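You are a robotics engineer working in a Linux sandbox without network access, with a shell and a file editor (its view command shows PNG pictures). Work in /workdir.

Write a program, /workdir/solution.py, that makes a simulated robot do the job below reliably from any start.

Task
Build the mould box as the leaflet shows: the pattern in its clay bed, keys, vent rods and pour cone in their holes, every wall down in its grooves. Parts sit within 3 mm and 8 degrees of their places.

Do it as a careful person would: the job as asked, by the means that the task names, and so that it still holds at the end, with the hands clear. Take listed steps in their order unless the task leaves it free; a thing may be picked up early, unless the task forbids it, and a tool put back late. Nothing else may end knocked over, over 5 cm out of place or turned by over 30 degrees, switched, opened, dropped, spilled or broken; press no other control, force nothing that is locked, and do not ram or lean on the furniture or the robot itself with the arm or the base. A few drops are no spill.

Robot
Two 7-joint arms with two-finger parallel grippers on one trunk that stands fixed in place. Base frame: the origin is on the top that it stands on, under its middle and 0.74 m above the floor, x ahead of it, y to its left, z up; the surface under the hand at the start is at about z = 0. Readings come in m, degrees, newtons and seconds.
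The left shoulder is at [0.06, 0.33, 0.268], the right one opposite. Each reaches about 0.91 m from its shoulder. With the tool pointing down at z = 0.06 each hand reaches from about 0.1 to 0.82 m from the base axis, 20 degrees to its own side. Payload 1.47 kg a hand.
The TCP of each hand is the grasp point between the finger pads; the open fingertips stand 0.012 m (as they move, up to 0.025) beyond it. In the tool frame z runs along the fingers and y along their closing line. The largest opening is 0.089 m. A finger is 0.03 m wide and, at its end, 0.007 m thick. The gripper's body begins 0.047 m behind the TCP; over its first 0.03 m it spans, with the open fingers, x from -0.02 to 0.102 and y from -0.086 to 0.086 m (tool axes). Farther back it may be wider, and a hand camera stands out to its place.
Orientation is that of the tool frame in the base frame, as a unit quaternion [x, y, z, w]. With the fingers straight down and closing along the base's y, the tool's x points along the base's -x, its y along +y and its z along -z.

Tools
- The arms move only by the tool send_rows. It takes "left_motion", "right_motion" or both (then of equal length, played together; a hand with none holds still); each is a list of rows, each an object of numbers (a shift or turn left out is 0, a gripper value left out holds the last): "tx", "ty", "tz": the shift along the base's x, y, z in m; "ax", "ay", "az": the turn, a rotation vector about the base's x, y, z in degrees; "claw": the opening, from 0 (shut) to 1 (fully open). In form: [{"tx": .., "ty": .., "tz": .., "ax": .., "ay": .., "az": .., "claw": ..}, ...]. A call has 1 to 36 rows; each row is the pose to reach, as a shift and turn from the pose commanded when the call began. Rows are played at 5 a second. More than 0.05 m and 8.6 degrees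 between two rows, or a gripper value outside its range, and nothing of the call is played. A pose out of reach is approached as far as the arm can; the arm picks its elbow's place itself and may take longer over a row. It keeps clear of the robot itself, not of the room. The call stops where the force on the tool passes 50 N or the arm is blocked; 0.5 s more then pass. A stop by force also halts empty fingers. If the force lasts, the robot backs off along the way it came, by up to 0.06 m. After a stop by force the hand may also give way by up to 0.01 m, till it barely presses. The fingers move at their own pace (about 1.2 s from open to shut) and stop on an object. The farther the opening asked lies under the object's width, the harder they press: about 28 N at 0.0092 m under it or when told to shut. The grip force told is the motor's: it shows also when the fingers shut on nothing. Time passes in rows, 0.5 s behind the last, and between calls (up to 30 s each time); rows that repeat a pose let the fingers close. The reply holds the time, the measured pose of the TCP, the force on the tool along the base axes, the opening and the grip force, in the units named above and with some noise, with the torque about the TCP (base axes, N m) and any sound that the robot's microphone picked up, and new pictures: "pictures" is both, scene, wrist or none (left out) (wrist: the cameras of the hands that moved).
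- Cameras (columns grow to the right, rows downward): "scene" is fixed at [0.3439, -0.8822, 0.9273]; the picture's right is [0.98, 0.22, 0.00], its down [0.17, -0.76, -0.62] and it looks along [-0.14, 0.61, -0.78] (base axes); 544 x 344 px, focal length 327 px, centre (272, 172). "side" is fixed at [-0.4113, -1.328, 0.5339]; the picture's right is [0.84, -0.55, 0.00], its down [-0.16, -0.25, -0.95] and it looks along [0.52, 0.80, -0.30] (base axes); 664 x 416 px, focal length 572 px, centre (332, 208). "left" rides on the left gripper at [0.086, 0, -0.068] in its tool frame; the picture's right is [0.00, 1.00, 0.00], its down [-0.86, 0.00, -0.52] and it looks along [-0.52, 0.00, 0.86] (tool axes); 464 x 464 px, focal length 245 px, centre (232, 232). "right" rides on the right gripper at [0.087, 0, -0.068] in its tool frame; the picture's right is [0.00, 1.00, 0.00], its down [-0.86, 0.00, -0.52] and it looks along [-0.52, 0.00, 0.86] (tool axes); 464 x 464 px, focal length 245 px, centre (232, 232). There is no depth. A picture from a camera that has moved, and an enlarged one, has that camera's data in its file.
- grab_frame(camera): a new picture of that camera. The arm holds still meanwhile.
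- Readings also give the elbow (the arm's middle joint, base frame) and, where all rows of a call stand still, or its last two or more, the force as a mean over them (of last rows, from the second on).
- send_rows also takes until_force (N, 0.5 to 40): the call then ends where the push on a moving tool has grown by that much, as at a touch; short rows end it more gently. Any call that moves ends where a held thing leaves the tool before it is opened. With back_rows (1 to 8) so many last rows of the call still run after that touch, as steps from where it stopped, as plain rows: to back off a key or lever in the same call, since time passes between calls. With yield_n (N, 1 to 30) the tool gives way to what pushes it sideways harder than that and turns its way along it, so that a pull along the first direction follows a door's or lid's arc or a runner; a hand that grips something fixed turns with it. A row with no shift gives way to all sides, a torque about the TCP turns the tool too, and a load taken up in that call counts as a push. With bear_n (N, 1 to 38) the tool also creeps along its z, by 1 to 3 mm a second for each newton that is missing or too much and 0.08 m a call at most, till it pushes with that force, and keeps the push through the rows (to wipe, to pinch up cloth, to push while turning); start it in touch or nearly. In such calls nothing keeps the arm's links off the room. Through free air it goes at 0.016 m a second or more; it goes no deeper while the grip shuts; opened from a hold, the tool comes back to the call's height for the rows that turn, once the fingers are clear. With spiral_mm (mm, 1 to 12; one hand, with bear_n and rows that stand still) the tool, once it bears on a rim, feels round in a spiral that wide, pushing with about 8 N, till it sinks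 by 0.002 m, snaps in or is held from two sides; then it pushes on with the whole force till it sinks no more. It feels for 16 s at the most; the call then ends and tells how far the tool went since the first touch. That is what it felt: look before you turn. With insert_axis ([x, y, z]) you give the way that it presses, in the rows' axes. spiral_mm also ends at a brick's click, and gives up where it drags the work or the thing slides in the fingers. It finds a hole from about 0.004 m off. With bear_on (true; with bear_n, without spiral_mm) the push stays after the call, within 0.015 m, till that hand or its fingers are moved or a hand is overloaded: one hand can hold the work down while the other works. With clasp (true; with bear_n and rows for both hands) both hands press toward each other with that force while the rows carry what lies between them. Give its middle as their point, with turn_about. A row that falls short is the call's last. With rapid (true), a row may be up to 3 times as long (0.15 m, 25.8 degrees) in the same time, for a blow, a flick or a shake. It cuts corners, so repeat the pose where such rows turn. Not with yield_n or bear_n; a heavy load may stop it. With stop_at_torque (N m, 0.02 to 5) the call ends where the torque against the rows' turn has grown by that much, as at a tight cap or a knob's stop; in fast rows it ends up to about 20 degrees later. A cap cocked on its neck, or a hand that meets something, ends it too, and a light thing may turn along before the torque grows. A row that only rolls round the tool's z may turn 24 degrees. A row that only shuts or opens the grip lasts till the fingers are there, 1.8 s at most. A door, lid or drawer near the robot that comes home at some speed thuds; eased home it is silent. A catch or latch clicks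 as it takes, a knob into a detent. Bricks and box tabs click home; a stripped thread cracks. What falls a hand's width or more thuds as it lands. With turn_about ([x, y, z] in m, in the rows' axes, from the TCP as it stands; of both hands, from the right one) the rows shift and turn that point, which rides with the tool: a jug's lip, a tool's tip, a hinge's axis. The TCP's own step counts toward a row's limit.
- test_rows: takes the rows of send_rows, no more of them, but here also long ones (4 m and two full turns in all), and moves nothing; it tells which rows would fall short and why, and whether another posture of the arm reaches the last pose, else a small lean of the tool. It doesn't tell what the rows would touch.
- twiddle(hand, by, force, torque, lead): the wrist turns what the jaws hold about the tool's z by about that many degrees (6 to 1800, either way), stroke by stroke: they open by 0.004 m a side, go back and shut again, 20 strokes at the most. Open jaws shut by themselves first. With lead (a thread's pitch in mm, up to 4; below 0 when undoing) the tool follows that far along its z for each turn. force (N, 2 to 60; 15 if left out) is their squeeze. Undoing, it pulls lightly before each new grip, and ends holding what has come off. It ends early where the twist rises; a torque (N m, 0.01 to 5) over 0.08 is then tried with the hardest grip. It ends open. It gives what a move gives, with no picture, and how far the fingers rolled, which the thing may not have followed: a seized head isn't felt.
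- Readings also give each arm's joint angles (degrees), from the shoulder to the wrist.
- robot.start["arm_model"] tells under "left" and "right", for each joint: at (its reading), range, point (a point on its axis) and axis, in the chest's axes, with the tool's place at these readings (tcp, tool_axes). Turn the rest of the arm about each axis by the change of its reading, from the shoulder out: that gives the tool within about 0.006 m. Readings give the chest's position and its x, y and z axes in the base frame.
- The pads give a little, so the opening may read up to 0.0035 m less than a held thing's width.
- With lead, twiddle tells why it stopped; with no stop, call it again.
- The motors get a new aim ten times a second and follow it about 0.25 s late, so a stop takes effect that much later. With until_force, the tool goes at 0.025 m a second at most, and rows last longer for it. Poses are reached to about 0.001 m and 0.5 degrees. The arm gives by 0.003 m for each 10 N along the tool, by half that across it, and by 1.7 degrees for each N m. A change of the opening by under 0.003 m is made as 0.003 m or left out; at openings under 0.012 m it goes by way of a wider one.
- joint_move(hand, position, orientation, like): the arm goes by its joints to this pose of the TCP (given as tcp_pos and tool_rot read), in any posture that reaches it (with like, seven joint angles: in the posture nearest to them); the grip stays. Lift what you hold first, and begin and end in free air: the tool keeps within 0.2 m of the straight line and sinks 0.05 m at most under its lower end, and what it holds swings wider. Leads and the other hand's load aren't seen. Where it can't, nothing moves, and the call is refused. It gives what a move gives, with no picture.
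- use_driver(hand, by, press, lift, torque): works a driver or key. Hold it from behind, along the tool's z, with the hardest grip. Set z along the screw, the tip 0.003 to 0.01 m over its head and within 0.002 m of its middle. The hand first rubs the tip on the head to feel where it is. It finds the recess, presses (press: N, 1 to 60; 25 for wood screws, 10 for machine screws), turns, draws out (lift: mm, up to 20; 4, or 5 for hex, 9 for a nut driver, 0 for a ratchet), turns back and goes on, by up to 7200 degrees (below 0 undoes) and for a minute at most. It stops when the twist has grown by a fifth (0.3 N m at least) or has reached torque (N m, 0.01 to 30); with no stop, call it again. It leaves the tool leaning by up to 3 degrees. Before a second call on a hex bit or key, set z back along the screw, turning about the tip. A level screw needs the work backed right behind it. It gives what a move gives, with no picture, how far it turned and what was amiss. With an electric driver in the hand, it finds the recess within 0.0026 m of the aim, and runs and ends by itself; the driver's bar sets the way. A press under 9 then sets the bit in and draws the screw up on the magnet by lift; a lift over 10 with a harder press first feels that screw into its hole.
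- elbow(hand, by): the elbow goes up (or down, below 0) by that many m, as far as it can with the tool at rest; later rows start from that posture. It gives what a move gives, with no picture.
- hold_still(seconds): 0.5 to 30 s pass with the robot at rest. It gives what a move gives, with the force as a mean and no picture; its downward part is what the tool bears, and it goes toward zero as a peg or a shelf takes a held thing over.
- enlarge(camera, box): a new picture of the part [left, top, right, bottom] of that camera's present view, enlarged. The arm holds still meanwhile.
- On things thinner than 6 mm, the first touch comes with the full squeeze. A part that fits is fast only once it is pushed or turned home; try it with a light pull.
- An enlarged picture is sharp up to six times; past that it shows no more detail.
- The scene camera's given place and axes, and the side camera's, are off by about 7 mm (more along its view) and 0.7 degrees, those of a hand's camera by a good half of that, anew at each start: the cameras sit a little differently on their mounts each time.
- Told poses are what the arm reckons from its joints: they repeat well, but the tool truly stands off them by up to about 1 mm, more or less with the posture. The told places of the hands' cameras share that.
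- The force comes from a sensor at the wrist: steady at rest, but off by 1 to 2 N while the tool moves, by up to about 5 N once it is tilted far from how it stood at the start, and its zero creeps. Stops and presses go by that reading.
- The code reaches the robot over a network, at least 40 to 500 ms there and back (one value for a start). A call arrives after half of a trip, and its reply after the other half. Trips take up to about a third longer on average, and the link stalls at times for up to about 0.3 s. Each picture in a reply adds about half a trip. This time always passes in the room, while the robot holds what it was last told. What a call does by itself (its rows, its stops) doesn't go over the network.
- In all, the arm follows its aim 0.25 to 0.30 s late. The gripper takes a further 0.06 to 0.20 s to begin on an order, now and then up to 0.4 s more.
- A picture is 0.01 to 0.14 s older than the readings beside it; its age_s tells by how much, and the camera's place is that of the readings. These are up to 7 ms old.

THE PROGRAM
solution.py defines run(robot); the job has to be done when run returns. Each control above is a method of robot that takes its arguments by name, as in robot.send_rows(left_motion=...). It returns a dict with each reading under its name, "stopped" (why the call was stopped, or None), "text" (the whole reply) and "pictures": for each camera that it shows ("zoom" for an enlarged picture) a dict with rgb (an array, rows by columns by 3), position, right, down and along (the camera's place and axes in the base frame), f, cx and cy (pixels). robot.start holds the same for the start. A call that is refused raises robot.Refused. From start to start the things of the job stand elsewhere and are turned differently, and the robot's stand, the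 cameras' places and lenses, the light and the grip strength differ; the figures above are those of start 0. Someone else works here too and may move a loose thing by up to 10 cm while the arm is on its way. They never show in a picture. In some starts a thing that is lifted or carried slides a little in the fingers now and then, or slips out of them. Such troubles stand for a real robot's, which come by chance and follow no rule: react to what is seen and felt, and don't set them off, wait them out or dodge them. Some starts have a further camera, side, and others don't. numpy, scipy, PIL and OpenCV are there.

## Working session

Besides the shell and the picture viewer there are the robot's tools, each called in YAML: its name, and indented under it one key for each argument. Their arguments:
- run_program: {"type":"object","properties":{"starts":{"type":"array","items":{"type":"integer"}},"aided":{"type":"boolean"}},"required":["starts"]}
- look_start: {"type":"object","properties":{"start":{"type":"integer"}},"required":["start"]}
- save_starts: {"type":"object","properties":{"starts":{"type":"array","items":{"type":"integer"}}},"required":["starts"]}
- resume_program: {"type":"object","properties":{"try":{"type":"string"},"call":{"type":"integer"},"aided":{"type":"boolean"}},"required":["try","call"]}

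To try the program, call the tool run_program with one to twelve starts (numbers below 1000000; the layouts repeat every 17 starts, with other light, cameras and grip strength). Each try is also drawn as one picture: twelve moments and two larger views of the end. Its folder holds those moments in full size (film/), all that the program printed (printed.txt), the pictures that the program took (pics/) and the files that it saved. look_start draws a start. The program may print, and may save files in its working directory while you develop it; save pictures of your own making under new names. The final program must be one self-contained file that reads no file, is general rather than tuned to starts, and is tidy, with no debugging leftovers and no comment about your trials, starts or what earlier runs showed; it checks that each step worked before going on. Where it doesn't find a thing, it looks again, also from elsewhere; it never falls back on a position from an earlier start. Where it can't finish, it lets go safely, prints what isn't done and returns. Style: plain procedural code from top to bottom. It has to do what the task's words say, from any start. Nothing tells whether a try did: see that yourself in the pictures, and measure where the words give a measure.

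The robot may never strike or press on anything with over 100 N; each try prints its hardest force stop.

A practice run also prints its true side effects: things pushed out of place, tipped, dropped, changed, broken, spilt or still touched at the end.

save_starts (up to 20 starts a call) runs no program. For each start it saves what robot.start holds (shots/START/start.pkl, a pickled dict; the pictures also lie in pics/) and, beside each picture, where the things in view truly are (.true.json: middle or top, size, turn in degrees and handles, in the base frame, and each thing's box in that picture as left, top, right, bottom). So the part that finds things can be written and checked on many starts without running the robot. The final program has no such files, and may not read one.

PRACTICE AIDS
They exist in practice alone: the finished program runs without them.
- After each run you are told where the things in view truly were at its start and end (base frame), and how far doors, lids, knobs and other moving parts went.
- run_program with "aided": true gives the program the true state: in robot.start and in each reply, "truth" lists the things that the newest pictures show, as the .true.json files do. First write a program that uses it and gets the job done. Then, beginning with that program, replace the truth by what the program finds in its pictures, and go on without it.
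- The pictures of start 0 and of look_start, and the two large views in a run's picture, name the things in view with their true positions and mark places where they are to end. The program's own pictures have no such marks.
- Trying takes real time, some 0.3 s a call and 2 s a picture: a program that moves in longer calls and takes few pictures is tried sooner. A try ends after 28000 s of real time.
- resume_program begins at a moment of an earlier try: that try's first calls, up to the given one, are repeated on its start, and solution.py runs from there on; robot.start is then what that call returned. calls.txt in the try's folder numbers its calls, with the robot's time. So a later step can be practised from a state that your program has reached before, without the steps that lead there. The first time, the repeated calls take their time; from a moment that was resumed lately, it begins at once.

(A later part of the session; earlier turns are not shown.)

```bash
cd /workdir && cat src/c_motion.py src/d_vision.py
```

```text
# ---------------------------------------------------------------- moving the arms

# The TCP travels at least so high, where all that it may hold clears all that stands on the table.
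CRUISE = 0.22


class Trouble(Exception):
    """A step did not work."""


def note(job, reply):
    job["now"].update({name: value for name, value in reply.items() if name.startswith(HANDS)})
    return reply


def measured(job, hand):
    pose = pose_of(job["now"][hand + "_tcp_pos"])
    pose[:3, :3] = Rotation.from_quat(job["now"][hand + "_tool_rot"]).as_matrix()
    return pose


def opening_of(job, hand):
    return job["now"][hand + "_gripper_width"]


def rows_for(start, poses, opening=None):
    claw = {} if opening is None else {"claw": float(np.clip(opening / FULL_OPENING, 0, 1))}
    steps = [np.r_[pose[:3, 3] - start[:3, 3], turn_of(pose @ inverse(start))].tolist() for pose in poses]
    return [dict(zip(("tx", "ty", "tz", "ax", "ay", "az"), step), **claw) for step in steps]


def straight(start, goal, step=0.04):
    shift, turn = gap_between(start, goal)
    count = int(max(shift / step, turn / 7.5)) + 1
    return [blend(start, goal, part) for part in np.arange(1, count + 1) / count]


def send(job, hand, poses, opening=None, **options):
    """Moves the tool through these poses in one call; returns why it stopped, or None.

    Rows count from the pose last commanded. That is kept as the hand's aim, and held close to the readings.
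    """
    rows = rows_for(job["aim"][hand], poses, opening)
    stopped = note(job, job["robot"].send_rows(**{hand + "_motion": rows}, **options))["stopped"]
    arrived = not stopped and "bear_n" not in options and is_near(measured(job, hand), poses[-1], 0.002, 1.5)
    job["aim"][hand] = blend(poses[-1], measured(job, hand), 0.2 if arrived else 1.0)
    return stopped


def follow(job, hand, poses, opening=None, slack=0.006, **options):
    """Moves the tool through these poses in free air and checks that it got there."""
    for part in np.array_split(np.arange(len(poses)), len(poses) // 30 + 1):
        way = straight(job["aim"][hand], poses[part[0]]) + [poses[index] for index in part[1:]]
        stopped = send(job, hand, way, opening, **options)
        if stopped:
            raise Trouble(f"the {hand} arm was {stopped}")
        if not is_near(measured(job, hand), way[-1], slack, 500 * slack):
            job["shunned"].append((hand, poses[-1]))
            raise Trouble(f"the {hand} arm fell short")


def move(job, hand, goal, opening=None, step=0.04):
    follow(job, hand, straight(job["aim"][hand], goal, step), opening)


def rise(job, hand, by, step=0.04):
    move(job, hand, shifted(job["aim"][hand], UP * by), step=step)


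def feel(job, hand, goal, force, step=0.003):
    """Moves slowly toward goal till the tool meets that force; returns whether it did."""
    start = job["aim"][hand]
    stopped = send(job, hand, straight(start, goal, max(step, gap_between(start, goal)[0] / 34)), until_force=force)
    if not stopped and not is_near(measured(job, hand), goal, 0.004, 3):
        job["shunned"].append((hand, goal))
        raise Trouble(f"the {hand} arm fell short")
    return bool(stopped)


def height_over(job, hand, pose):
    return measured(job, hand)[2, 3] - pose[2, 3]


def set_opening(job, hand, opening):
    send(job, hand, [job["aim"][hand]] * 3, opening)


def around_base(hand, pose):
    """A pose as seen from the arm's base: radius, bearing, height, the hand's turn from the bearing, its tilt."""
    offset = pose[:3, 3] - SHOULDER[hand]
    yaw = heading(pose[:3, 1]) + 90.0
    lean = pose[0, 2] * np.cos(np.radians(yaw)) + pose[1, 2] * np.sin(np.radians(yaw))
    return np.array([np.hypot(*offset[:2]), heading(offset), pose[2, 3], wrap(yaw - heading(offset)),
                     np.degrees(np.arctan2(lean, -pose[2, 2]))])


def from_base(hand, radius, bearing, height, turn, tilt):
    position = apply(pose_of((*SHOULDER[hand][:2], height), (0, 0, bearing)), [radius, 0, 0])
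    return tool_pose(position, bearing + turn, tilt)


def sweep(hand, *places):
    """Poses from place to place round the arm's base; the wrist never winds past its seam."""
    poses = []
    for first, last in zip(places, places[1:]):
        change = last - first
        length = np.linalg.norm([change[0], change[2], np.radians(change[1]) * max(first[0], last[0])])
        count = int(np.ceil(max(length / 0.045, np.hypot(change[1] + change[3], change[4]) / 8) - 0.02))
        poses += [from_base(hand, *(first + change * (step + 1) / count)) for step in range(count)]
    return poses


def clearance(points, pose, boxes, enough=0.012):
    """The distance from the boxes of a hand in this pose to the nearest point, up to enough."""
    local = apply(inverse(pose), points)
    corners = np.vstack(boxes)
    local = local[((local > corners.min(0) - enough) & (local < corners.max(0) + enough)).all(1)]
    gaps = [np.maximum(np.maximum(piece.min(0) - local, local - piece.max(0)), 0) for piece in boxes]
    return min(np.sqrt((gap ** 2).sum(1).min(initial=enough ** 2)) for gap in gaps)


def stops_to(job, hand, goal):
    """Places round the arm's base: those from where the hand is up to a height that clears all, and those down to goal."""
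    start, wound = job["aim"][hand], SIDE[hand] * job["now"][hand + "_joint angles"][6]
    ends = [around_base(hand, start), around_base(hand, goal)]
    ends[0][3] = wound + wrap(ends[0][3] - wound)
    if is_near(shifted(start, UP * (goal - start)[2, 3]), goal, 0.02, 15) and abs(ends[1][3] - ends[0][3]) < 90:
        return ends[:1], ends
    tall, boxes = job["fixtures"][job["fixtures"][:, 2] > 0.1], hand_boxes(0.05) + [LOAD_BOX]
    over = [np.r_[end[:2], max(end[2], CRUISE), end[3:]] for end in ends]
    for furthest, height in [(0.7, CRUISE), (0.5, CRUISE), (0.6, 0.26), (0.45, 0.26), (0.5, 0.3), (0.45, 0.34), (0.4, 0.38)]:
        tops = [np.r_[np.clip(end[0], 0.2, furthest), end[1], max(end[2], height), end[3:]] for end in ends]
        if all(clearance(tall, pose, boxes) > 0.004 for pose in sweep(hand, *tops)[:-1]):
            break
    return [ends[0], over[0], tops[0]], [tops[1], over[1], ends[1]]


def route_to(job, hand, goal):
    """Poses up from where the hand is, across over everything and down to goal."""
    up, down = stops_to(job, hand, goal)
    return sweep(hand, *up, *down)[:-1] + [goal]


def swing(job, hand, place):
    """Takes the hand to a nearby place round its base by the joints, in the posture with the elbow up."""
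    pose = from_base(hand, *place)
    radius, bearing = around_base(hand, shifted(pose, -WRIST_BACK * pose[:3, 2]))[:2]
    like = [-SIDE[hand] * bearing, 190 * (radius - 0.46), 0, 110 - 200 * (radius - 0.45), 0, 80,
            SIDE[hand] * (place[1] + place[3] - bearing)]
    stopped = note(job, job["robot"].joint_move(
        hand=hand, position=pose[:3, 3].tolist(), orientation=Rotation.from_matrix(pose[:3, :3]).as_quat().tolist(),
        like=np.array(like).tolist()))["stopped"]
    job["aim"][hand] = measured(job, hand) if stopped else pose
    if stopped:
        raise Trouble(f"the {hand} arm was {stopped}")


def go_over(job, hand, goal, opening=None):
    """Takes the hand up, across over everything and down to goal; down among the things it goes by feel."""
    up, down = stops_to(job, hand, goal)
    if sweep(hand, *up):
        follow(job, hand, sweep(hand, *up), opening, slack=0.04)
    count = int(np.ceil(np.max(np.abs(down[0] - up[-1]) / (0.3, 65, 0.3, 360, 90)) - 0.002))
    places = np.linspace(up[-1], down[0], count + 1)
    for before, place in zip(places, places[1:]):
        try:
            swing(job, hand, place)
        except job["robot"].Refused:
            DEV('swing refused', hand=hand, place=place)  #dev
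            follow(job, hand, sweep(hand, before, place) + [from_base(hand, *place)])
    poses = sweep(hand, *down)[:-1] + [goal]
    poses += [goal] * (len(poses) < 3 and opening is not None) * 2
    follow(job, hand, poses, opening, **({"until_force": 12} if goal[2, 3] < CRUISE - 0.03 else {}))


def in_reach(job, hand, poses, opening=None):
    """Asks the robot whether the arm can follow these poses from where it is."""
    chosen = [poses[i] for i in np.unique(np.linspace(0, len(poses) - 1, 36).round().astype(int))]
    try:
        reply = job["robot"].test_rows(**{hand + "_motion": rows_for(job["aim"][hand], chosen, opening)})
    except job["robot"].Refused:
        DEV('test refused', n=len(poses))  #dev
        return False
    if "fall short" in reply["text"]: DEV('test', hand=hand, end=around_base(hand, poses[-1]), rows=len(chosen), why=reply["text"][reply["text"].find('('):][:70].replace('\n', ' '))  #dev
    return "fall short" not in reply["text"]


def station(hand, bearing, radius=0.37, height=0.38, turn=-90, tilt=15):
    """A high pose from which a hand looks at the table; bearing and turn count toward the arm's own side."""
    return from_base(hand, radius, bearing * SIDE[hand], height, turn * SIDE[hand], tilt)


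def park(job, hand):
    rest = station(hand, 70, 0.44, 0.36, tilt=0)
    if not is_near(measured(job, hand), rest, 0.02, 180):
        go_over(job, hand, rest)


def other(hand):
    return HANDS[1 - HANDS.index(hand)]


def travel(job, hand, goal, opening=None):
    """Takes the hand to goal over the top of everything, with the other arm out of the way."""
    park(job, other(hand))
    go_over(job, hand, goal, opening)
    job["working"] = hand


# ---------------------------------------------------------------- pictures

def told_pose(picture):
    pose = pose_of(picture["position"])
    pose[:3, :3] = Rotation.from_matrix(np.c_[picture["right"], picture["down"], picture["along"]]).as_matrix()
    return pose


def make_shot(job, hand, picture):
    """A hand camera's picture with its pose and a mask of what the fingers leave free."""
    told = told_pose(picture)
    shot = dict(hand=hand, told=told, pose=told @ job["mount"][hand], tool=told @ job["bracket"][hand],
                rgb=picture["rgb"].astype(np.float32), f=picture["f"],
                centre=np.array([picture["cx"], picture["cy"]]) - 0.5, cast=job["cast"][hand], maps={}, counts=True)
    fingers = [apply(shot["tool"], piece) for piece in finger_boxes(opening_of(job, hand))]
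    shot["free"] = ~covered(shot, fingers, 0.012 * shot["f"])
    return shot


def look(job, hand):
    return make_shot(job, hand, job["robot"].grab_frame(camera=hand)["pictures"][hand])


def look_closer(job, shot, points):
    """An enlarged picture of the part of a shot in which these points lie; the hand has not moved since."""
    pixels, full = project(shot, points), len(shot["rgb"])
    size = int(np.clip(np.ptp(pixels, axis=0).max() + 30, full / 4, full))
    left, top = np.clip((pixels.min(0) + pixels.max(0) - size) / 2, 0, full - size).astype(int).tolist()
    reply = job["robot"].enlarge(camera=shot["hand"], box=[left, top, left + size, top + size])
    return make_shot(job, shot["hand"], reply["pictures"]["zoom"])


def project(shot, points):
    local = apply(inverse(shot["pose"]), points)
    return local[..., :2] / np.maximum(local[..., 2:], 0.005) * shot["f"] + shot["centre"]


def pixel_size(shot, point):
    return apply(inverse(shot["pose"]), point)[2] / shot["f"]


def sample(image, pixels):
    """The image's values at these pixels; 0 outside of it."""
    grid = np.asarray(pixels, np.float32).reshape(len(pixels), -1, 2)
    values = cv2.remap(image.astype(np.float32, copy=False), grid, None, cv2.INTER_LINEAR)
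    return values.reshape(np.shape(pixels)[:-1] + image.shape[2:])


def covered(shot, pieces, margin=0.0):
    """The pixels that these convex pieces cover, and a margin of so many pixels around them."""
    mask = np.zeros(shot["rgb"].shape[:2], np.uint8)
    for piece in pieces:
        pixels = np.clip(project(shot, piece), -3000, 3000)
        cv2.fillConvexPoly(mask, cv2.convexHull(np.int32(np.round(pixels * 8))), 1, shift=3)
    if margin > 0:
        return cv2.distanceTransform(1 - mask, cv2.DIST_L2, 3) <= margin
    return mask > 0


def placed_shape(kind, pose):
    return [apply(pose, piece) for piece in PARTS[kind]["shape"]]


def log_colour(shot):
    """ln(red / green), ln(green / blue) and ln(green) of each pixel."""
    logs = np.log(cv2.GaussianBlur(shot["rgb"], (0, 0), 0.7) + 4)
    return logs[..., 0] - logs[..., 1], logs[..., 1] - logs[..., 2], logs[..., 1]


def ramp(values, low, high):
    return np.clip((values - low) / (high - low), 0, 1)


def likeness(shot, colour):
    """How much each pixel looks like this material (0 to 1), with the table's colour as the neutral one."""
    if not shot["maps"]:
        a, b, light = log_colour(shot)
        a, b = a - shot["cast"][0], b - shot["cast"][1]
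        light = light - np.percentile(light[shot["free"]], 60) if shot["free"].any() else light
        lit = ramp(light, -2.2, -1.7)
        green = ramp(b / 2 - a, 0.07, 0.14) * ramp(np.abs(b), 0.25, 0.15)
        maps = dict(
            red=ramp(a - b, 0.25, 0.7),
            orange=ramp(a - 0.2 * b, 0.22, 0.4) * ramp(b - 0.3 * a, 0.0, 0.2) * lit,
            brass=ramp(b - 1.8 * a, -0.12, 0.04) * ramp(b - a, 0.1, 0.26) * ramp(b, 0.25, 0.45) * lit,
            blue=ramp(-b, 0.35, 0.55) * lit,
            green=green * lit,
            white=ramp(-a - b, 0.04, 0.14) * ramp(b, -0.45, -0.35) * ramp(light, -0.7, -0.3) * (1 - green),
            wood=ramp(a + b, 0.18, 0.33) * ramp(a, 0.45, 0.35) * lit,
            pale=ramp(a + b, 0.06, 0.14) * ramp(a + b, 0.45, 0.36) * ramp(light, -1.0, -0.1),
            dark=ramp(-a - b, 0.1, 0.2) * ramp(light, 0.0, -0.4),
            light=light, any=np.ones_like(light))
        shot["maps"] = {name: np.float16(values) for name, values in maps.items()}
    return np.float32(shot["maps"][colour]) * shot["counts"]
```

```bash
cd /workdir && cat src/e_fit.py
```

```text
# ---------------------------------------------------------------- fitting outlines to pictures

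def along_loop(points, lengths, spacing):
    """Evenly spaced points on a closed loop with edges of these lengths, and the edge that each lies on."""
    ends = np.cumsum(lengths)
    places = np.arange(spacing / 2, ends[-1], spacing)
    edge = np.searchsorted(ends, places)
    rest = ((ends[edge] - places) / lengths[edge])[:, None]
    return points[edge] * rest + np.roll(points, -1, 0)[edge] * (1 - rest), edge


def loop_outline(shot, pose, loop, spacing):
    """Points of a loop that runs clockwise in the picture, and their outward normals there."""
    pixels = project(shot, apply(pose, loop))
    steps = np.roll(pixels, -1, 0) - pixels
    points, edge = along_loop(loop, np.linalg.norm(steps, axis=1) + 1e-9, spacing)
    return points, unit(np.c_[steps[edge, 1], -steps[edge, 0]])


def silhouette(shot, pose, shape):
    """Points on a shape's outline as the camera sees it (in the shape's frame), and their normals."""
    hulls = [cv2.convexHull(np.float32(project(shot, apply(pose, piece))), returnPoints=False).ravel()
             for piece in shape]
    corners = [np.float32(project(shot, apply(pose, piece[hull]))) for piece, hull in zip(shape, hulls)]
    spacing = max(1.0, sum(cv2.arcLength(corner, True) for corner in corners) / 240)
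    found = []
    for piece, hull, own in zip(shape, hulls, corners):
        points, normals = loop_outline(shot, pose, piece[hull], spacing)
        outside = project(shot, apply(pose, points)) + 1.5 * normals
        keep = [all(other is own or cv2.pointPolygonTest(other, tuple(pixel), False) < 0 for other in corners)
                for pixel in outside.tolist()]
        found.append(np.c_[points, normals][keep])
    found = np.vstack(found)
    return found[:, :3], found[:, 3:]


def clay_edges(shot, pose):
    """Points on the edges of the clay's top (in the board's frame), and their normals away from the clay."""
    loops = [np.array(CLAY_OUTLINE[::-1] + [(x, -y) for x, y in CLAY_OUTLINE]),
             np.array(BED_OUTLINE[::-1] + [(x, -y) for x, y in BED_OUTLINE])]
    angles = np.radians(np.arange(0, 360, 15))
    for kind, foot, _, _ in PLACES:
        if kind in HOLE_RADIUS:
            loops.append(np.c_[np.cos(angles), np.sin(angles)] * HOLE_RADIUS[kind] + foot[:2])
    spacing = max(1.0, 0.002 / pixel_size(shot, pose[:3, 3]))
    found = [loop_outline(shot, pose, np.c_[loop * MM, np.full(len(loop), CLAY_TOP)], spacing) for loop in loops]
    return np.vstack([points for points, _ in found]), np.vstack([normals for _, normals in found])


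def trace(shot, pixels, normals, reach, colour, usable):
    """Looks along each normal for the edge of that material: offsets in pixels, and how clear each edge is."""
    step = max(0.5, reach / 24)
    rim = int(np.ceil(max(2.0, 0.004 * shot["f"]) / step))
    count = int(np.ceil(reach / step)) + rim
    offsets = np.arange(-count, count + 1) * step
    lines = pixels[:, None] + normals[:, None] * offsets[:, None]
    profile = sample(shot["rgb"], lines)
    slope = ndimage.gaussian_filter1d(profile, max(0.7, 0.002 * shot["f"]) / step, axis=1, order=1)
    like = sample(likeness(shot, colour), lines)
    inner, outer = np.roll(like, rim, 1), np.roll(like, -rim, 1)
    if colour in ("green", "white", "any"):
        strength = np.maximum(-slope.sum(2), 0)
        gate = inner * ramp(1 - np.roll(profile, -rim, 1).sum(2) / (np.roll(profile, rim, 1).sum(2) + 1), 0.02, 0.15)
    else:
        strength = np.linalg.norm(slope, axis=2)
        gate = np.maximum(inner - outer, 0)
    clear = sample(usable, lines) > 0.99
    gate = gate * np.roll(clear, rim, 1) * np.roll(clear, -rim, 1)
    peak = (strength >= np.roll(strength, 1, 1)) & (strength > np.roll(strength, -1, 1))
    score = (np.sqrt(strength) * gate * peak * np.exp(-(offsets / reach) ** 2))[:, rim:-rim]
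    best, rows = score.argmax(1) + rim, np.arange(len(pixels))
    before, top, after = (strength[rows, best + shift] for shift in (-1, 0, 1))
    fraction = np.clip(0.5 * (before - after) / np.minimum(before - 2 * top + after, -1e-6), -0.5, 0.5)
    return offsets[best] + fraction * step, gate[rows, best] * (score.max(1) > 0)


def match_edges(shot, pose, outline, colour, reach, usable):
    """The picture's edges near an outline, as lines that the outline's points should lie on."""
    points, normals = outline
    if len(points) < 8:
        return None
    pixels = project(shot, apply(pose, points))
    inside = sample(usable, pixels) > 0.99
    if inside.sum() < 8:
        return None
    points, normals, pixels = points[inside], normals[inside], pixels[inside]
    size = pixel_size(shot, apply(pose, points).mean(0))
    offsets, weights = trace(shot, pixels, normals, max(reach / size, 2.0), colour, usable)
    return dict(shot=shot, points=points, normals=normals, weights=weights, size=size, seen=inside.mean(),
                levels=(pixels * normals).sum(1) + offsets, noise=max(0.25 * MM, 0.5 * size))


def misfit(match, pose, camera=None):
    shot = match["shot"] if camera is None else dict(match["shot"], pose=camera)
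    pixels = project(shot, apply(pose, match["points"]))
    return ((pixels * match["normals"]).sum(1) - match["levels"]) * match["size"]


def solve(matches, errors, spread, start, reach):
    """Robust least squares. The unknowns are expected at 0, give or take spread; a spread of 0 fixes one."""
    spread = np.asarray(spread, float)
    free = np.flatnonzero(spread)
    noise = np.concatenate([np.full(len(match["points"]), match["noise"]) for match in matches])
    trust = np.concatenate([match["weights"] * min(1.0, 30 / len(match["points"])) for match in matches])
    x = np.array(start, float)
    for _ in range(4):
        error = errors(x) / noise
        slopes = np.column_stack([(errors(x + 0.01 * spread * (np.arange(len(x)) == i)) / noise - error) / 0.01
                                  for i in free])
        weight = trust / (1 + (error * noise / np.maximum(noise, reach / 3)) ** 2) ** 2
        normal = slopes.T @ (slopes * weight[:, None]) + np.eye(len(free))
        x[free] -= np.linalg.solve(normal, slopes.T @ (error * weight) + x[free] / spread[free]) * spread[free]
    return x


def agreement(matches, pose):
    """The share of the outlines that lies on clear edges."""
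    hits = [np.minimum(2 * match["weights"], 1) * (np.abs(misfit(match, pose)) < 3 * match["noise"]) for match in matches]
    return float(np.average([hit.mean() for hit in hits], weights=[match["seen"] for match in matches]))


def fit_pose(features, pose, pivot, spread, reach):
    """Shifts and turns pose, in the axes of pivot, till the outlines that go with it lie on the pictures' edges.

    A feature is a shot, the mask of its usable pixels, a function that gives an outline, and a material.
    Returns the pose and how well it agrees (0 to 1).
    """
    def moved(x):
        return pivot @ pose_of(x[:3], x[3:]) @ inverse(pivot) @ pose

    x = np.zeros(6)
    for near in (reach, reach, max(reach / 2, 1.5 * MM), max(reach / 4, 1.5 * MM), 1.0 * MM, 1.0 * MM):
        matches = [match_edges(shot, moved(x), outline(shot, moved(x)), colour, near, usable)
                   for shot, usable, outline, colour in features]
        matches = [match for match in matches if match]
        if not matches:
            return pose, 0.0
        x = solve(matches, lambda x: np.concatenate([misfit(match, moved(x)) for match in matches]), spread, x, near)
    return pose_of(moved(x)[:3, 3], turn_of(moved(x))), agreement(matches, moved(x))


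def fit_height(features, pose, pivot, lifts, swings=(0,), margin=0.05):
    """Like fit_pose, for a part that may stand higher or lower, or have swung about the pivot's y.

    Each lift and swing is first tried on the edges that it shifts. It has to beat the pose as given by the margin.
    """
    def telling(outline):
        def edges(shot, pose):
            points, normals = outline(shot, pose)
            upward = project(shot, apply(pose, points) + MM * UP) - project(shot, apply(pose, points))
            shift = np.abs((normals * upward).sum(1))
            keep = (shift > 0.6 * np.linalg.norm(upward, axis=1)) & (shift * pixel_size(shot, pose[:3, 3]) > 0.25 * MM)
            return points[keep], normals[keep]

        return edges

    def worth(fit):
        shift, turn = gap_between(pivot, fit[0] @ inverse(pose) @ pivot)
        return fit[1] - margin * (shift > 0.003 or turn > 1.5) - 2 * shift - turn / 300

    if len(swings) > 1:
        trial, spread = features, [0.0007, 0.0003, 0.002, 0.2, 1.5, 0.2]
    else:
        trial = [(shot, usable, telling(outline), colour) for shot, usable, outline, colour in features]
        spread = [0.0005, 0, 0.002, 0, 0, 0]
    best = max((fit_pose(trial, shifted(pivot @ pose_of(turn=(0, swing, 0)) @ inverse(pivot) @ pose, UP * lift), pivot,
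                         spread, 0.003) for lift, swing in itertools.product(lifts, swings)), key=worth)[0]
    if gap_between(best, pose)[1] < 1.5:
        best = shifted(pose, UP * (best @ inverse(pose) @ pivot - pivot)[2, 3])
    return fit_pose(features, best, pivot, [0.0005, 0.0003, 0.001, 0.2, 0.4, 0.2], 0.002)


def higher_than(height, outline):
    """The part of an outline that lies above that height."""
    def upper(shot, pose):
        points, normals = outline(shot, pose)
        keep = apply(pose, points)[:, 2] > height
        return points[keep], normals[keep]

    return upper


def outline_of(shape):
    return lambda shot, pose: silhouette(shot, pose, shape)


def level_spread(shift, turn):
    return [shift, shift, 0, 0, 0, turn]


def fingertip_edges(shot):
    """Points on the outline of the open fingertips (in the tool's frame), and their normals into the fingers."""
    points, normals = [], []
    for side, ends in itertools.product((1, -1), FINGERTIP_EDGES):
        points.append(np.linspace(*ends, 8) * (1, side, 1) * MM)
        across, down = np.diff(project(shot, apply(shot["tool"], points[-1][[0, -1]])), axis=0)[0]
        normals.append(np.tile(side * unit(np.array([down, -across])), (8, 1)))
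    return np.vstack(points), np.vstack(normals)


def calibrate(job, hand, shots, close):
    """Finds how the camera truly sits on the hand, and with it where the board is; returns how well that fits.

    All shots show the open fingers. The close ones show the board, each with the wrist turned differently.
    """
    def unpack(x):
        board = job["board"] @ pose_of((x[0], x[1], 0), (0, 0, x[2]))
        return [shifted(board, sway) for sway in x[9:].reshape(-1, 3)], pose_of(x[3:6], x[6:9])

    def errors(x):
        boards, mount = unpack(x)
        return np.concatenate([misfit(match, pose, match["shot"]["told"] @ mount)
                               for match, pose in zip(matches, boards + [shot["tool"] for shot in shots]) if match])

    spread = [0.01, 0.01, 3, 0.004, 0.004, 0.005, 0.5, 0.5, 0.5] + [0.0004] * 3 * len(close)
    x = np.zeros(len(spread))
    for reach in np.array([7, 6, 4, 3, 2, 1.5, 1, 1]) * MM:
        boards, mount = unpack(x)
        matches = []
        for shot in shots + close:
            shot["pose"] = shot["told"] @ mount
        for shot, board in zip(close, boards):
            if reach > 5 * MM:
                features = [(shot, shot["free"], clay_edges, "green")]
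                board, _ = fit_pose(features, board, board, [0.01, 0.01, 0.01, 1, 1, 3], 0.012)
            matches.append(match_edges(shot, board, clay_edges(shot, board), "green", min(reach, 4 * MM), shot["free"]))
        for shot in shots if reach < 5 * MM else []:
            matches.append(match_edges(shot, shot["tool"], fingertip_edges(shot), "any", reach, shot["free"] | True))
        if not all(matches[:len(close)]):
            return 0.0
        x = solve([match for match in matches if match], errors, spread, x, 3 * reach)
    job["board"], job["mount"][hand] = job["board"] @ pose_of((x[0], x[1], 0), (0, 0, x[2])), unpack(x)[1]
    for shot in shots + close:
        shot["pose"] = shot["told"] @ job["mount"][hand]
    return agreement(matches[:len(close)], job["board"])
```

```bash
cd /workdir && cat src/f_find.py
```

```text
# ---------------------------------------------------------------- finding things

CELL = 0.003
GRID_X, GRID_Y = np.arange(-0.12, 0.81, CELL), np.arange(-0.75, 0.75, CELL)
GRID = np.stack(np.meshgrid(GRID_X, GRID_Y, indexing="ij"), -1)
LEVELS = np.arange(0.0015, 0.11, CELL)
RACK_FLOOR = 0.006
ROOM_HEIGHT = 0.7
FREELY = [0.005, 0.005, 0.005, 10, 10, 10]
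# Slopes of a fallen wall about its long and its short side that a fit starts from (degrees).
LEANINGS = [(0, 0), (30, 0), (-30, 0), (65, 0), (-65, 0), (0, 15), (0, -15), (0, 40), (0, -40)]


def from_above(shot, image, height):
    """An image of this shot laid onto the grid, as if all that it shows lay at that height."""
    corner = np.array([GRID_X[0], GRID_Y[0], height]) - shot["pose"][:3, 3]
    lens = np.array([[shot["f"], 0, shot["centre"][0]], [0, shot["f"], shot["centre"][1]], [0, 0, 1]])
    warp = lens @ shot["pose"][:3, :3].T @ np.c_[[0, CELL, 0], [CELL, 0, 0], corner]
    return cv2.warpPerspective(np.float32(image), warp, GRID.shape[1::-1], flags=cv2.WARP_INVERSE_MAP | cv2.INTER_LINEAR)


def consensus(shots, images, height, doubt=0.5):
    """The mean of the shots' images at each grid cell of that height; less where few shots see the cell."""
    total = sum(from_above(shot, image * shot["free"], height) for shot, image in zip(shots, images))
    return total / (sum(from_above(shot, shot["free"], height) for shot in shots) + doubt)


def colour_map(shots, colour, height):
    return consensus(shots, [likeness(shot, colour) for shot in shots], height)


def patches(mask, count):
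    """The largest connected parts of a mask."""
    labels, _ = ndimage.label(mask)
    return [labels == index + 1 for index in np.argsort(-np.bincount(labels.ravel())[1:])[:count]]


def long_side(points):
    """The centre of the smallest rectangle around these points, and its longer side as a vector."""
    corners = cv2.boxPoints(cv2.minAreaRect(np.float32(points)))
    return corners.mean(0), max(corners[1] - corners[0], corners[2] - corners[1], key=np.linalg.norm)


def table_cast(shots):
    """The colour of the table top in these shots: most of what lies before the robot is table."""
    top = np.c_[GRID[90:210:3, 120:380:3].reshape(-1, 2), np.zeros(40 * 87)]
    colours = [sample(np.dstack(log_colour(shot)[:2]), project(shot, top))[sample(shot["free"], project(shot, top)) > 0.99]
               for shot in shots]
    return np.median(np.vstack(colours), axis=0)


def best_views(shots, point, count, size=0.03):
    """The shots that show a point and its surroundings free of the fingers, and largest."""
    def worth(shot):
        shown = sample(shot["free"], project(shot, point + size * np.vstack([np.eye(3), -np.eye(3), np.zeros(3)])))
        return shown[-1] * shown.mean() ** 4 * shot["f"] / np.linalg.norm(shot["pose"][:3, 3] - point)

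    return [shot for shot in sorted(shots, key=worth, reverse=True)[:count] if worth(shot) > 0]


def board_guesses(shots):
    """Poses that the board might have, from the green of its clay."""
    guesses = []
    for patch in patches(colour_map(shots, "green", CLAY_TOP) > 0.5, 3):
        centre, side = long_side(GRID[patch])
        guesses += [pose_of((*centre, 0), (0, 0, heading(side) + turn)) for turn in (0, 180)]
    return guesses


def best_strip(image, strips, headings):
    """Where on the grid a set of strips (x range, y range, weight) sums the image highest: score and pose."""
    reach = int(np.ceil(max(np.hypot(np.abs(x).max(), np.abs(y).max()) for x, y, _ in strips) / CELL))
    offsets = np.moveaxis(np.mgrid[-reach:reach + 1, -reach:reach + 1, 0:1][..., 0], 0, -1) * CELL
    best = (-np.inf, None)
    for turn in headings:
        local = apply(pose_of(turn=(0, 0, -turn)), offsets)
        kernel = np.zeros(local.shape[:2], np.float32)
        for x, y, weight in strips:
            inside = np.prod([ramp(np.minimum(local[..., i] - low, high - local[..., i]), -CELL / 2, CELL / 2)
                              for i, (low, high) in enumerate((x, y))], axis=0)
            kernel += weight * inside / inside.sum()
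        scores = cv2.filter2D(np.float32(image), -1, kernel, borderType=cv2.BORDER_CONSTANT)
        cell = np.unravel_index(scores.argmax(), scores.shape)
        if scores[cell] > best[0]:
            best = (scores[cell], pose_of((*GRID[cell], 0), (0, 0, turn)))
    return best


def grid_in(pose):
    """The grid's cells in the axes of a pose on the table."""
    return (GRID - pose[:2, 3]) @ pose[:2, :2]


def find_fixtures(shots, board):
    """Heights on the grid of what only has to be avoided: wooden holders, clay tub, leaflet, the wall it leans on."""
    wood = ndimage.binary_opening(colour_map(shots, "wood", 0.015) > 0.35, iterations=1)
    away = np.linalg.norm(GRID - board[:2, 3], axis=2) > 0.15
    tub = max((ndimage.binary_opening((colour_map(shots, "green", height) > 0.6) & away, iterations=8)
               for height in np.arange(0.06, 0.16, 0.02)), key=np.sum)
    heights = np.maximum(0.019 * wood, 0.14 * ndimage.binary_dilation(tub, iterations=4))
    foot_line = [((0, 0.012), (-0.21, 0.21), 0.7), ((0.012, 0.08), (-0.21, 0.21), 0.3), ((-0.012, 0), (-0.21, 0.21), -1)]
    white = (colour_map(shots, "white", 0.0) - 0.5) * (np.abs(GRID[..., 0] - 0.53) < 0.19)
    score, foot = best_strip(white, foot_line, np.arange(-24, 25, 2))
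    if score > 0.3:
        behind, beside = np.moveaxis(grid_in(foot), -1, 0)
        heights = np.maximum(heights, np.minimum(1.5 * (behind + CELL), 0.27) * (np.abs(beside) < 0.23))
        heights[GRID_X > foot[0, 3] + 0.21] = ROOM_HEIGHT
    return heights


def face_of(kind, direction):
    """A function that gives the outline of the face of a wall or post that looks most nearly in that direction."""
    def outline(shot, pose):
        corners, facing = PARTS[kind]["shape"][0], direction @ pose[:3, :3]
        face = corners[np.argsort(corners[:, np.abs(facing).argmax()] * max(facing, key=abs))[4:]]
        order = cv2.convexHull(np.float32(project(shot, apply(pose, face))), returnPoints=False).ravel()
        return loop_outline(shot, pose, face[order], max(1.0, 0.001 / pixel_size(shot, middle(kind, pose))))

    return outline


def part_outline(kind):
    return face_of(kind, UP) if kind in WALLS else outline_of(PARTS[kind]["shape"])


def middle(kind, pose):
    return apply(pose, [0, 0, PARTS[kind]["length"] / 2])


def lowest_point(kind, pose):
    return np.vstack(placed_shape(kind, pose))[:, 2].min()


def fit_part(shots, kind, pose, spread, reach):
    features = [(shot, shot["free"], part_outline(kind), PARTS[kind]["colour"]) for shot in shots]
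    return fit_pose(features, pose, pose_of(middle(kind, pose)), spread, reach)


def overlap(shots, kind, pose):
    """How well the part's colour fills its silhouette and leaves a rim around it free (0 to 1)."""
    scores = []
    for shot in shots:
        like, shape = likeness(shot, PARTS[kind]["colour"]), placed_shape(kind, pose)
        inside = covered(shot, shape) & shot["free"]
        around = covered(shot, shape, 0.008 / pixel_size(shot, pose[:3, 3])) & shot["free"]
        if inside.sum() > 8:
            scores.append(like[inside].sum() / (inside.sum() + 0.5 * like[around & ~inside].sum()))
    return float(np.mean(scores)) if scores else 0.0


def plausibility(shots, kind, pose, edge_score):
    """How well a pose explains the shots' edges and colours; less if the part would be sunk into the table."""
    return (edge_score + overlap(shots, kind, pose)) / 2 - 0.2 * (lowest_point(kind, pose) < -0.004)


def pose_along(kind, centre, axis, roll=0.0):
    """The pose of a part with the centre of its bulk there and its z along axis."""
    slope = np.degrees(np.arccos(np.clip(axis[2], -1, 1)))
    return (pose_of(centre, (0, 0, heading(axis))) @ pose_of(turn=(0, slope, 0))
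            @ pose_of((0, 0, -PARTS[kind]["bulk"]), (0, 0, roll)))


def guesses_for(kind, cloud):
    """Poses that a part might have in a cloud of its colour: each with its freedom and a bonus for being likely."""
    centre = cloud.mean(0)
    axis = np.linalg.eigh(np.cov(cloud.T))[1][:, -1]
    level = np.r_[np.linalg.eigh(np.cov(cloud[:, :2].T))[1][:, -1], 0]
    signs = (1, -1) if kind in HEADED else (1,)
    guesses = []
    for height, slope in PARTS[kind]["rests"]:
        plumb = slope % 180 == 0
        turning = 20 * (kind == "post" or not plumb)
        for sign, roll in ((1, 0), (1, 45))[:1 + (kind == "post")] if plumb else [(sign, 0) for sign in signs]:
            direction = sign * level * np.sin(np.radians(slope)) + UP * np.cos(np.radians(slope))
            guesses.append((pose_along(kind, np.r_[centre[:2], height * MM], direction, roll),
                            level_spread(0.008, turning), 0.06))
            if centre[2] > height * MM + 0.008:
                guesses.append((pose_along(kind, centre, direction, roll), [0.006, 0.006, 0.008, 0, 0, turning], 0.02))
    if abs(axis[2]) < 0.97:
        guesses += [(pose_along(kind, centre, sign * axis), FREELY, 0.0) for sign in signs]
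    return guesses


def pose_from_cloud(shots, kind, cloud):
    """The pose in which a part explains a cloud of its colour best, standing, lying or leaning; and how well."""
    def tried(guess, spread, bonus):
        pose, score = fit_part(shots, kind, guess, spread, max(0.006, PARTS[kind]["length"] / 12))
        return pose, plausibility(shots, kind, pose, score) + bonus

    shots = best_views(shots, cloud.mean(0), 5, PARTS[kind]["length"] / 2)
    best = max((tried(*guess) for guess in guesses_for(kind, cloud)), key=lambda fit: fit[1])
    return max(best, tried(best[0], FREELY, -0.02), key=lambda fit: fit[1])


def distance_from_axis(kind, pose, points):
    local = apply(inverse(pose), points)
    return np.linalg.norm(local - np.clip(local * UP, 0, PARTS[kind]["length"]), axis=-1)


def find_coloured(shots, kind, count, allowed):
    """Poses of up to so many parts of a kind, where the shots agree on its colour in allowed space."""
    part = PARTS[kind]
    volume = np.dstack([colour_map(shots, part["colour"], height) for height in LEVELS]) * allowed[..., None]
    volume = ndimage.uniform_filter(volume, max(1, int(part["width"] / CELL / 2)) | 1)
    found = []
    for _ in range(count + 4):
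        peak = np.unravel_index(volume.argmax(), volume.shape)
        if volume[peak] < 0.2 or sum(score > 0.7 for _, score in found) >= count:
            break
        reach = int(part["length"] / CELL)
        window = tuple(slice(max(index - reach, 0), index + reach + 1) for index in peak[:2])
        near = volume[window]
        rows, columns, levels = np.indices(near.shape)
        points = np.concatenate([GRID[window][rows, columns], LEVELS[levels][..., None]], axis=3)
        labels, _ = ndimage.label(near > 0.7 * volume[peak], np.ones((3, 3, 3)))
        core = labels == labels.ravel()[near.argmax()]
        core = ndimage.binary_dilation(core) if core.sum() < 8 else core
        pose, score = pose_from_cloud(shots, kind, points[core])
        near[ndimage.distance_transform_edt(~core) * CELL < part["width"] / 2 + 0.004] = 0
        if score > 0.6:
            near[distance_from_axis(kind, pose, points) < part["width"] / 2 + 0.006] = 0
        found.append((pose, score))
        found = [fit for fit in found if not any(
            rival[1] > fit[1] and distance_from_axis(kind, rival[0], middle(kind, fit[0])) < 0.8 * part["width"]
            for rival in found)]
    return [pose for pose, score in sorted(found, key=lambda fit: -fit[1])[:count] if score > 0.38]


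def upper_edge(kind):
    """The strips that make the picture of a standing wall from above: a bright line with less around it."""
    half = PARTS[kind]["shape"][0][:, 0].max()
    return ([((-half, half), (-0.003, 0.003), 1)]
            + [((-half, half), np.sort([sign * 0.005, sign * 0.011]), -0.45) for sign in (1, -1)]
            + [(np.sort([sign * (half + 0.002), sign * (half + 0.012)]), (-0.003, 0.003), -0.15) for sign in (1, -1)])


def find_standing(shots, kind, count, allowed):
    """Poses of walls that stand in the rack or on the table, from the bright lines of their upper edges."""
    unknown = consensus(shots, [shot["counts"] for shot in shots], 0.076) > 0.1
    shots = [dict(shot, counts=True) for shot in shots]
    images = [likeness(shot, "white") * np.exp(np.minimum(likeness(shot, "light"), 1.0)) for shot in shots]
    bright, found = consensus(shots, images, 0.076) * allowed * unknown, []
    for _ in range(count + 2):
        _, line = best_strip(bright, upper_edge(kind), np.arange(0, 180, 2))
        views = best_views(shots, middle(kind, line), 4, 0.07)
        pose, score = max((fit_part(views, kind, shifted(line, UP * foot), level_spread(0.004, 2), 0.004)
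                           for foot in (RACK_FLOOR, 0.0)), key=lambda fit: fit[1] + 10 * fit[0][2, 3])
        bright[(np.abs(grid_in(line)) < (PARTS[kind]["shape"][0][:, 0].max() + 0.01, 0.008)).all(2)] = 0
        DEV('wall', kind=kind, at=pose[:3, 3].round(3), score=round(score, 2))  #dev
        if views and score > (0.7 if pixel_size(views[0], middle(kind, pose)) < 0.0006 else 0.6):
            found.append(pose)
        if len(found) == count:
            break
    return found


def find_fallen(shots, kind, count, allowed):
    """The pose of a wall that lies or leans, from the patches of white that have about its size."""
    length, fits = np.ptp(PARTS[kind]["shape"][0][:, 0]), []
    allowed = ndimage.binary_erosion(allowed, iterations=9)
    for height in (0.003, 0.03, 0.055, 0.085):
        for patch in patches(ndimage.binary_opening(colour_map(shots, "white", height) * allowed > 0.5), 15):
            centre, side = long_side(GRID[patch])
            if not 0.5 * length < np.linalg.norm(side) < length + 0.05:
                continue
            views = [dict(shot, free=shot["free"] & shot["counts"])
                     for shot in best_views(shots, np.r_[centre, height], 5, length / 2)]
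            features = [(shot, shot["free"], outline_of(PARTS[kind]["shape"]), "white") for shot in views]
            for roll, pitch in LEANINGS:
                pivot = pose_of((*centre, height), (0, 0, heading(side))) @ pose_of(turn=(0, pitch, 0))
                guess = pivot @ pose_of(turn=(90 + roll, 0, 0)) @ pose_of((0, 0, -PARTS[kind]["bulk"]))
                if lowest_point(kind, guess) < -0.012:
                    continue
                flat = height < 0.01
                spread = level_spread(0.015, 10) if flat else [0.015, 0.015, 0.015, 15, 10, 10]
                pose, score = fit_pose(features, guess, pivot, spread, 0.014)
                shown = np.mean([sample(shot["free"], project(shot, apply(pose, PARTS[kind]["shape"][0]))) for shot in views])
                fits.append((pose, plausibility(views, kind, pose, score) + 0.05 * flat - 0.2 * (1 - shown)))
    pose, score = max(fits, key=lambda fit: fit[1], default=(None, 0.0))
    DEV('fallen', kind=kind, tried=len(fits), score=round(score, 2), all=np.sort([fit[1] for fit in fits])[-5:].round(2))  #dev
    return [pose] if score > 0.62 else []
```

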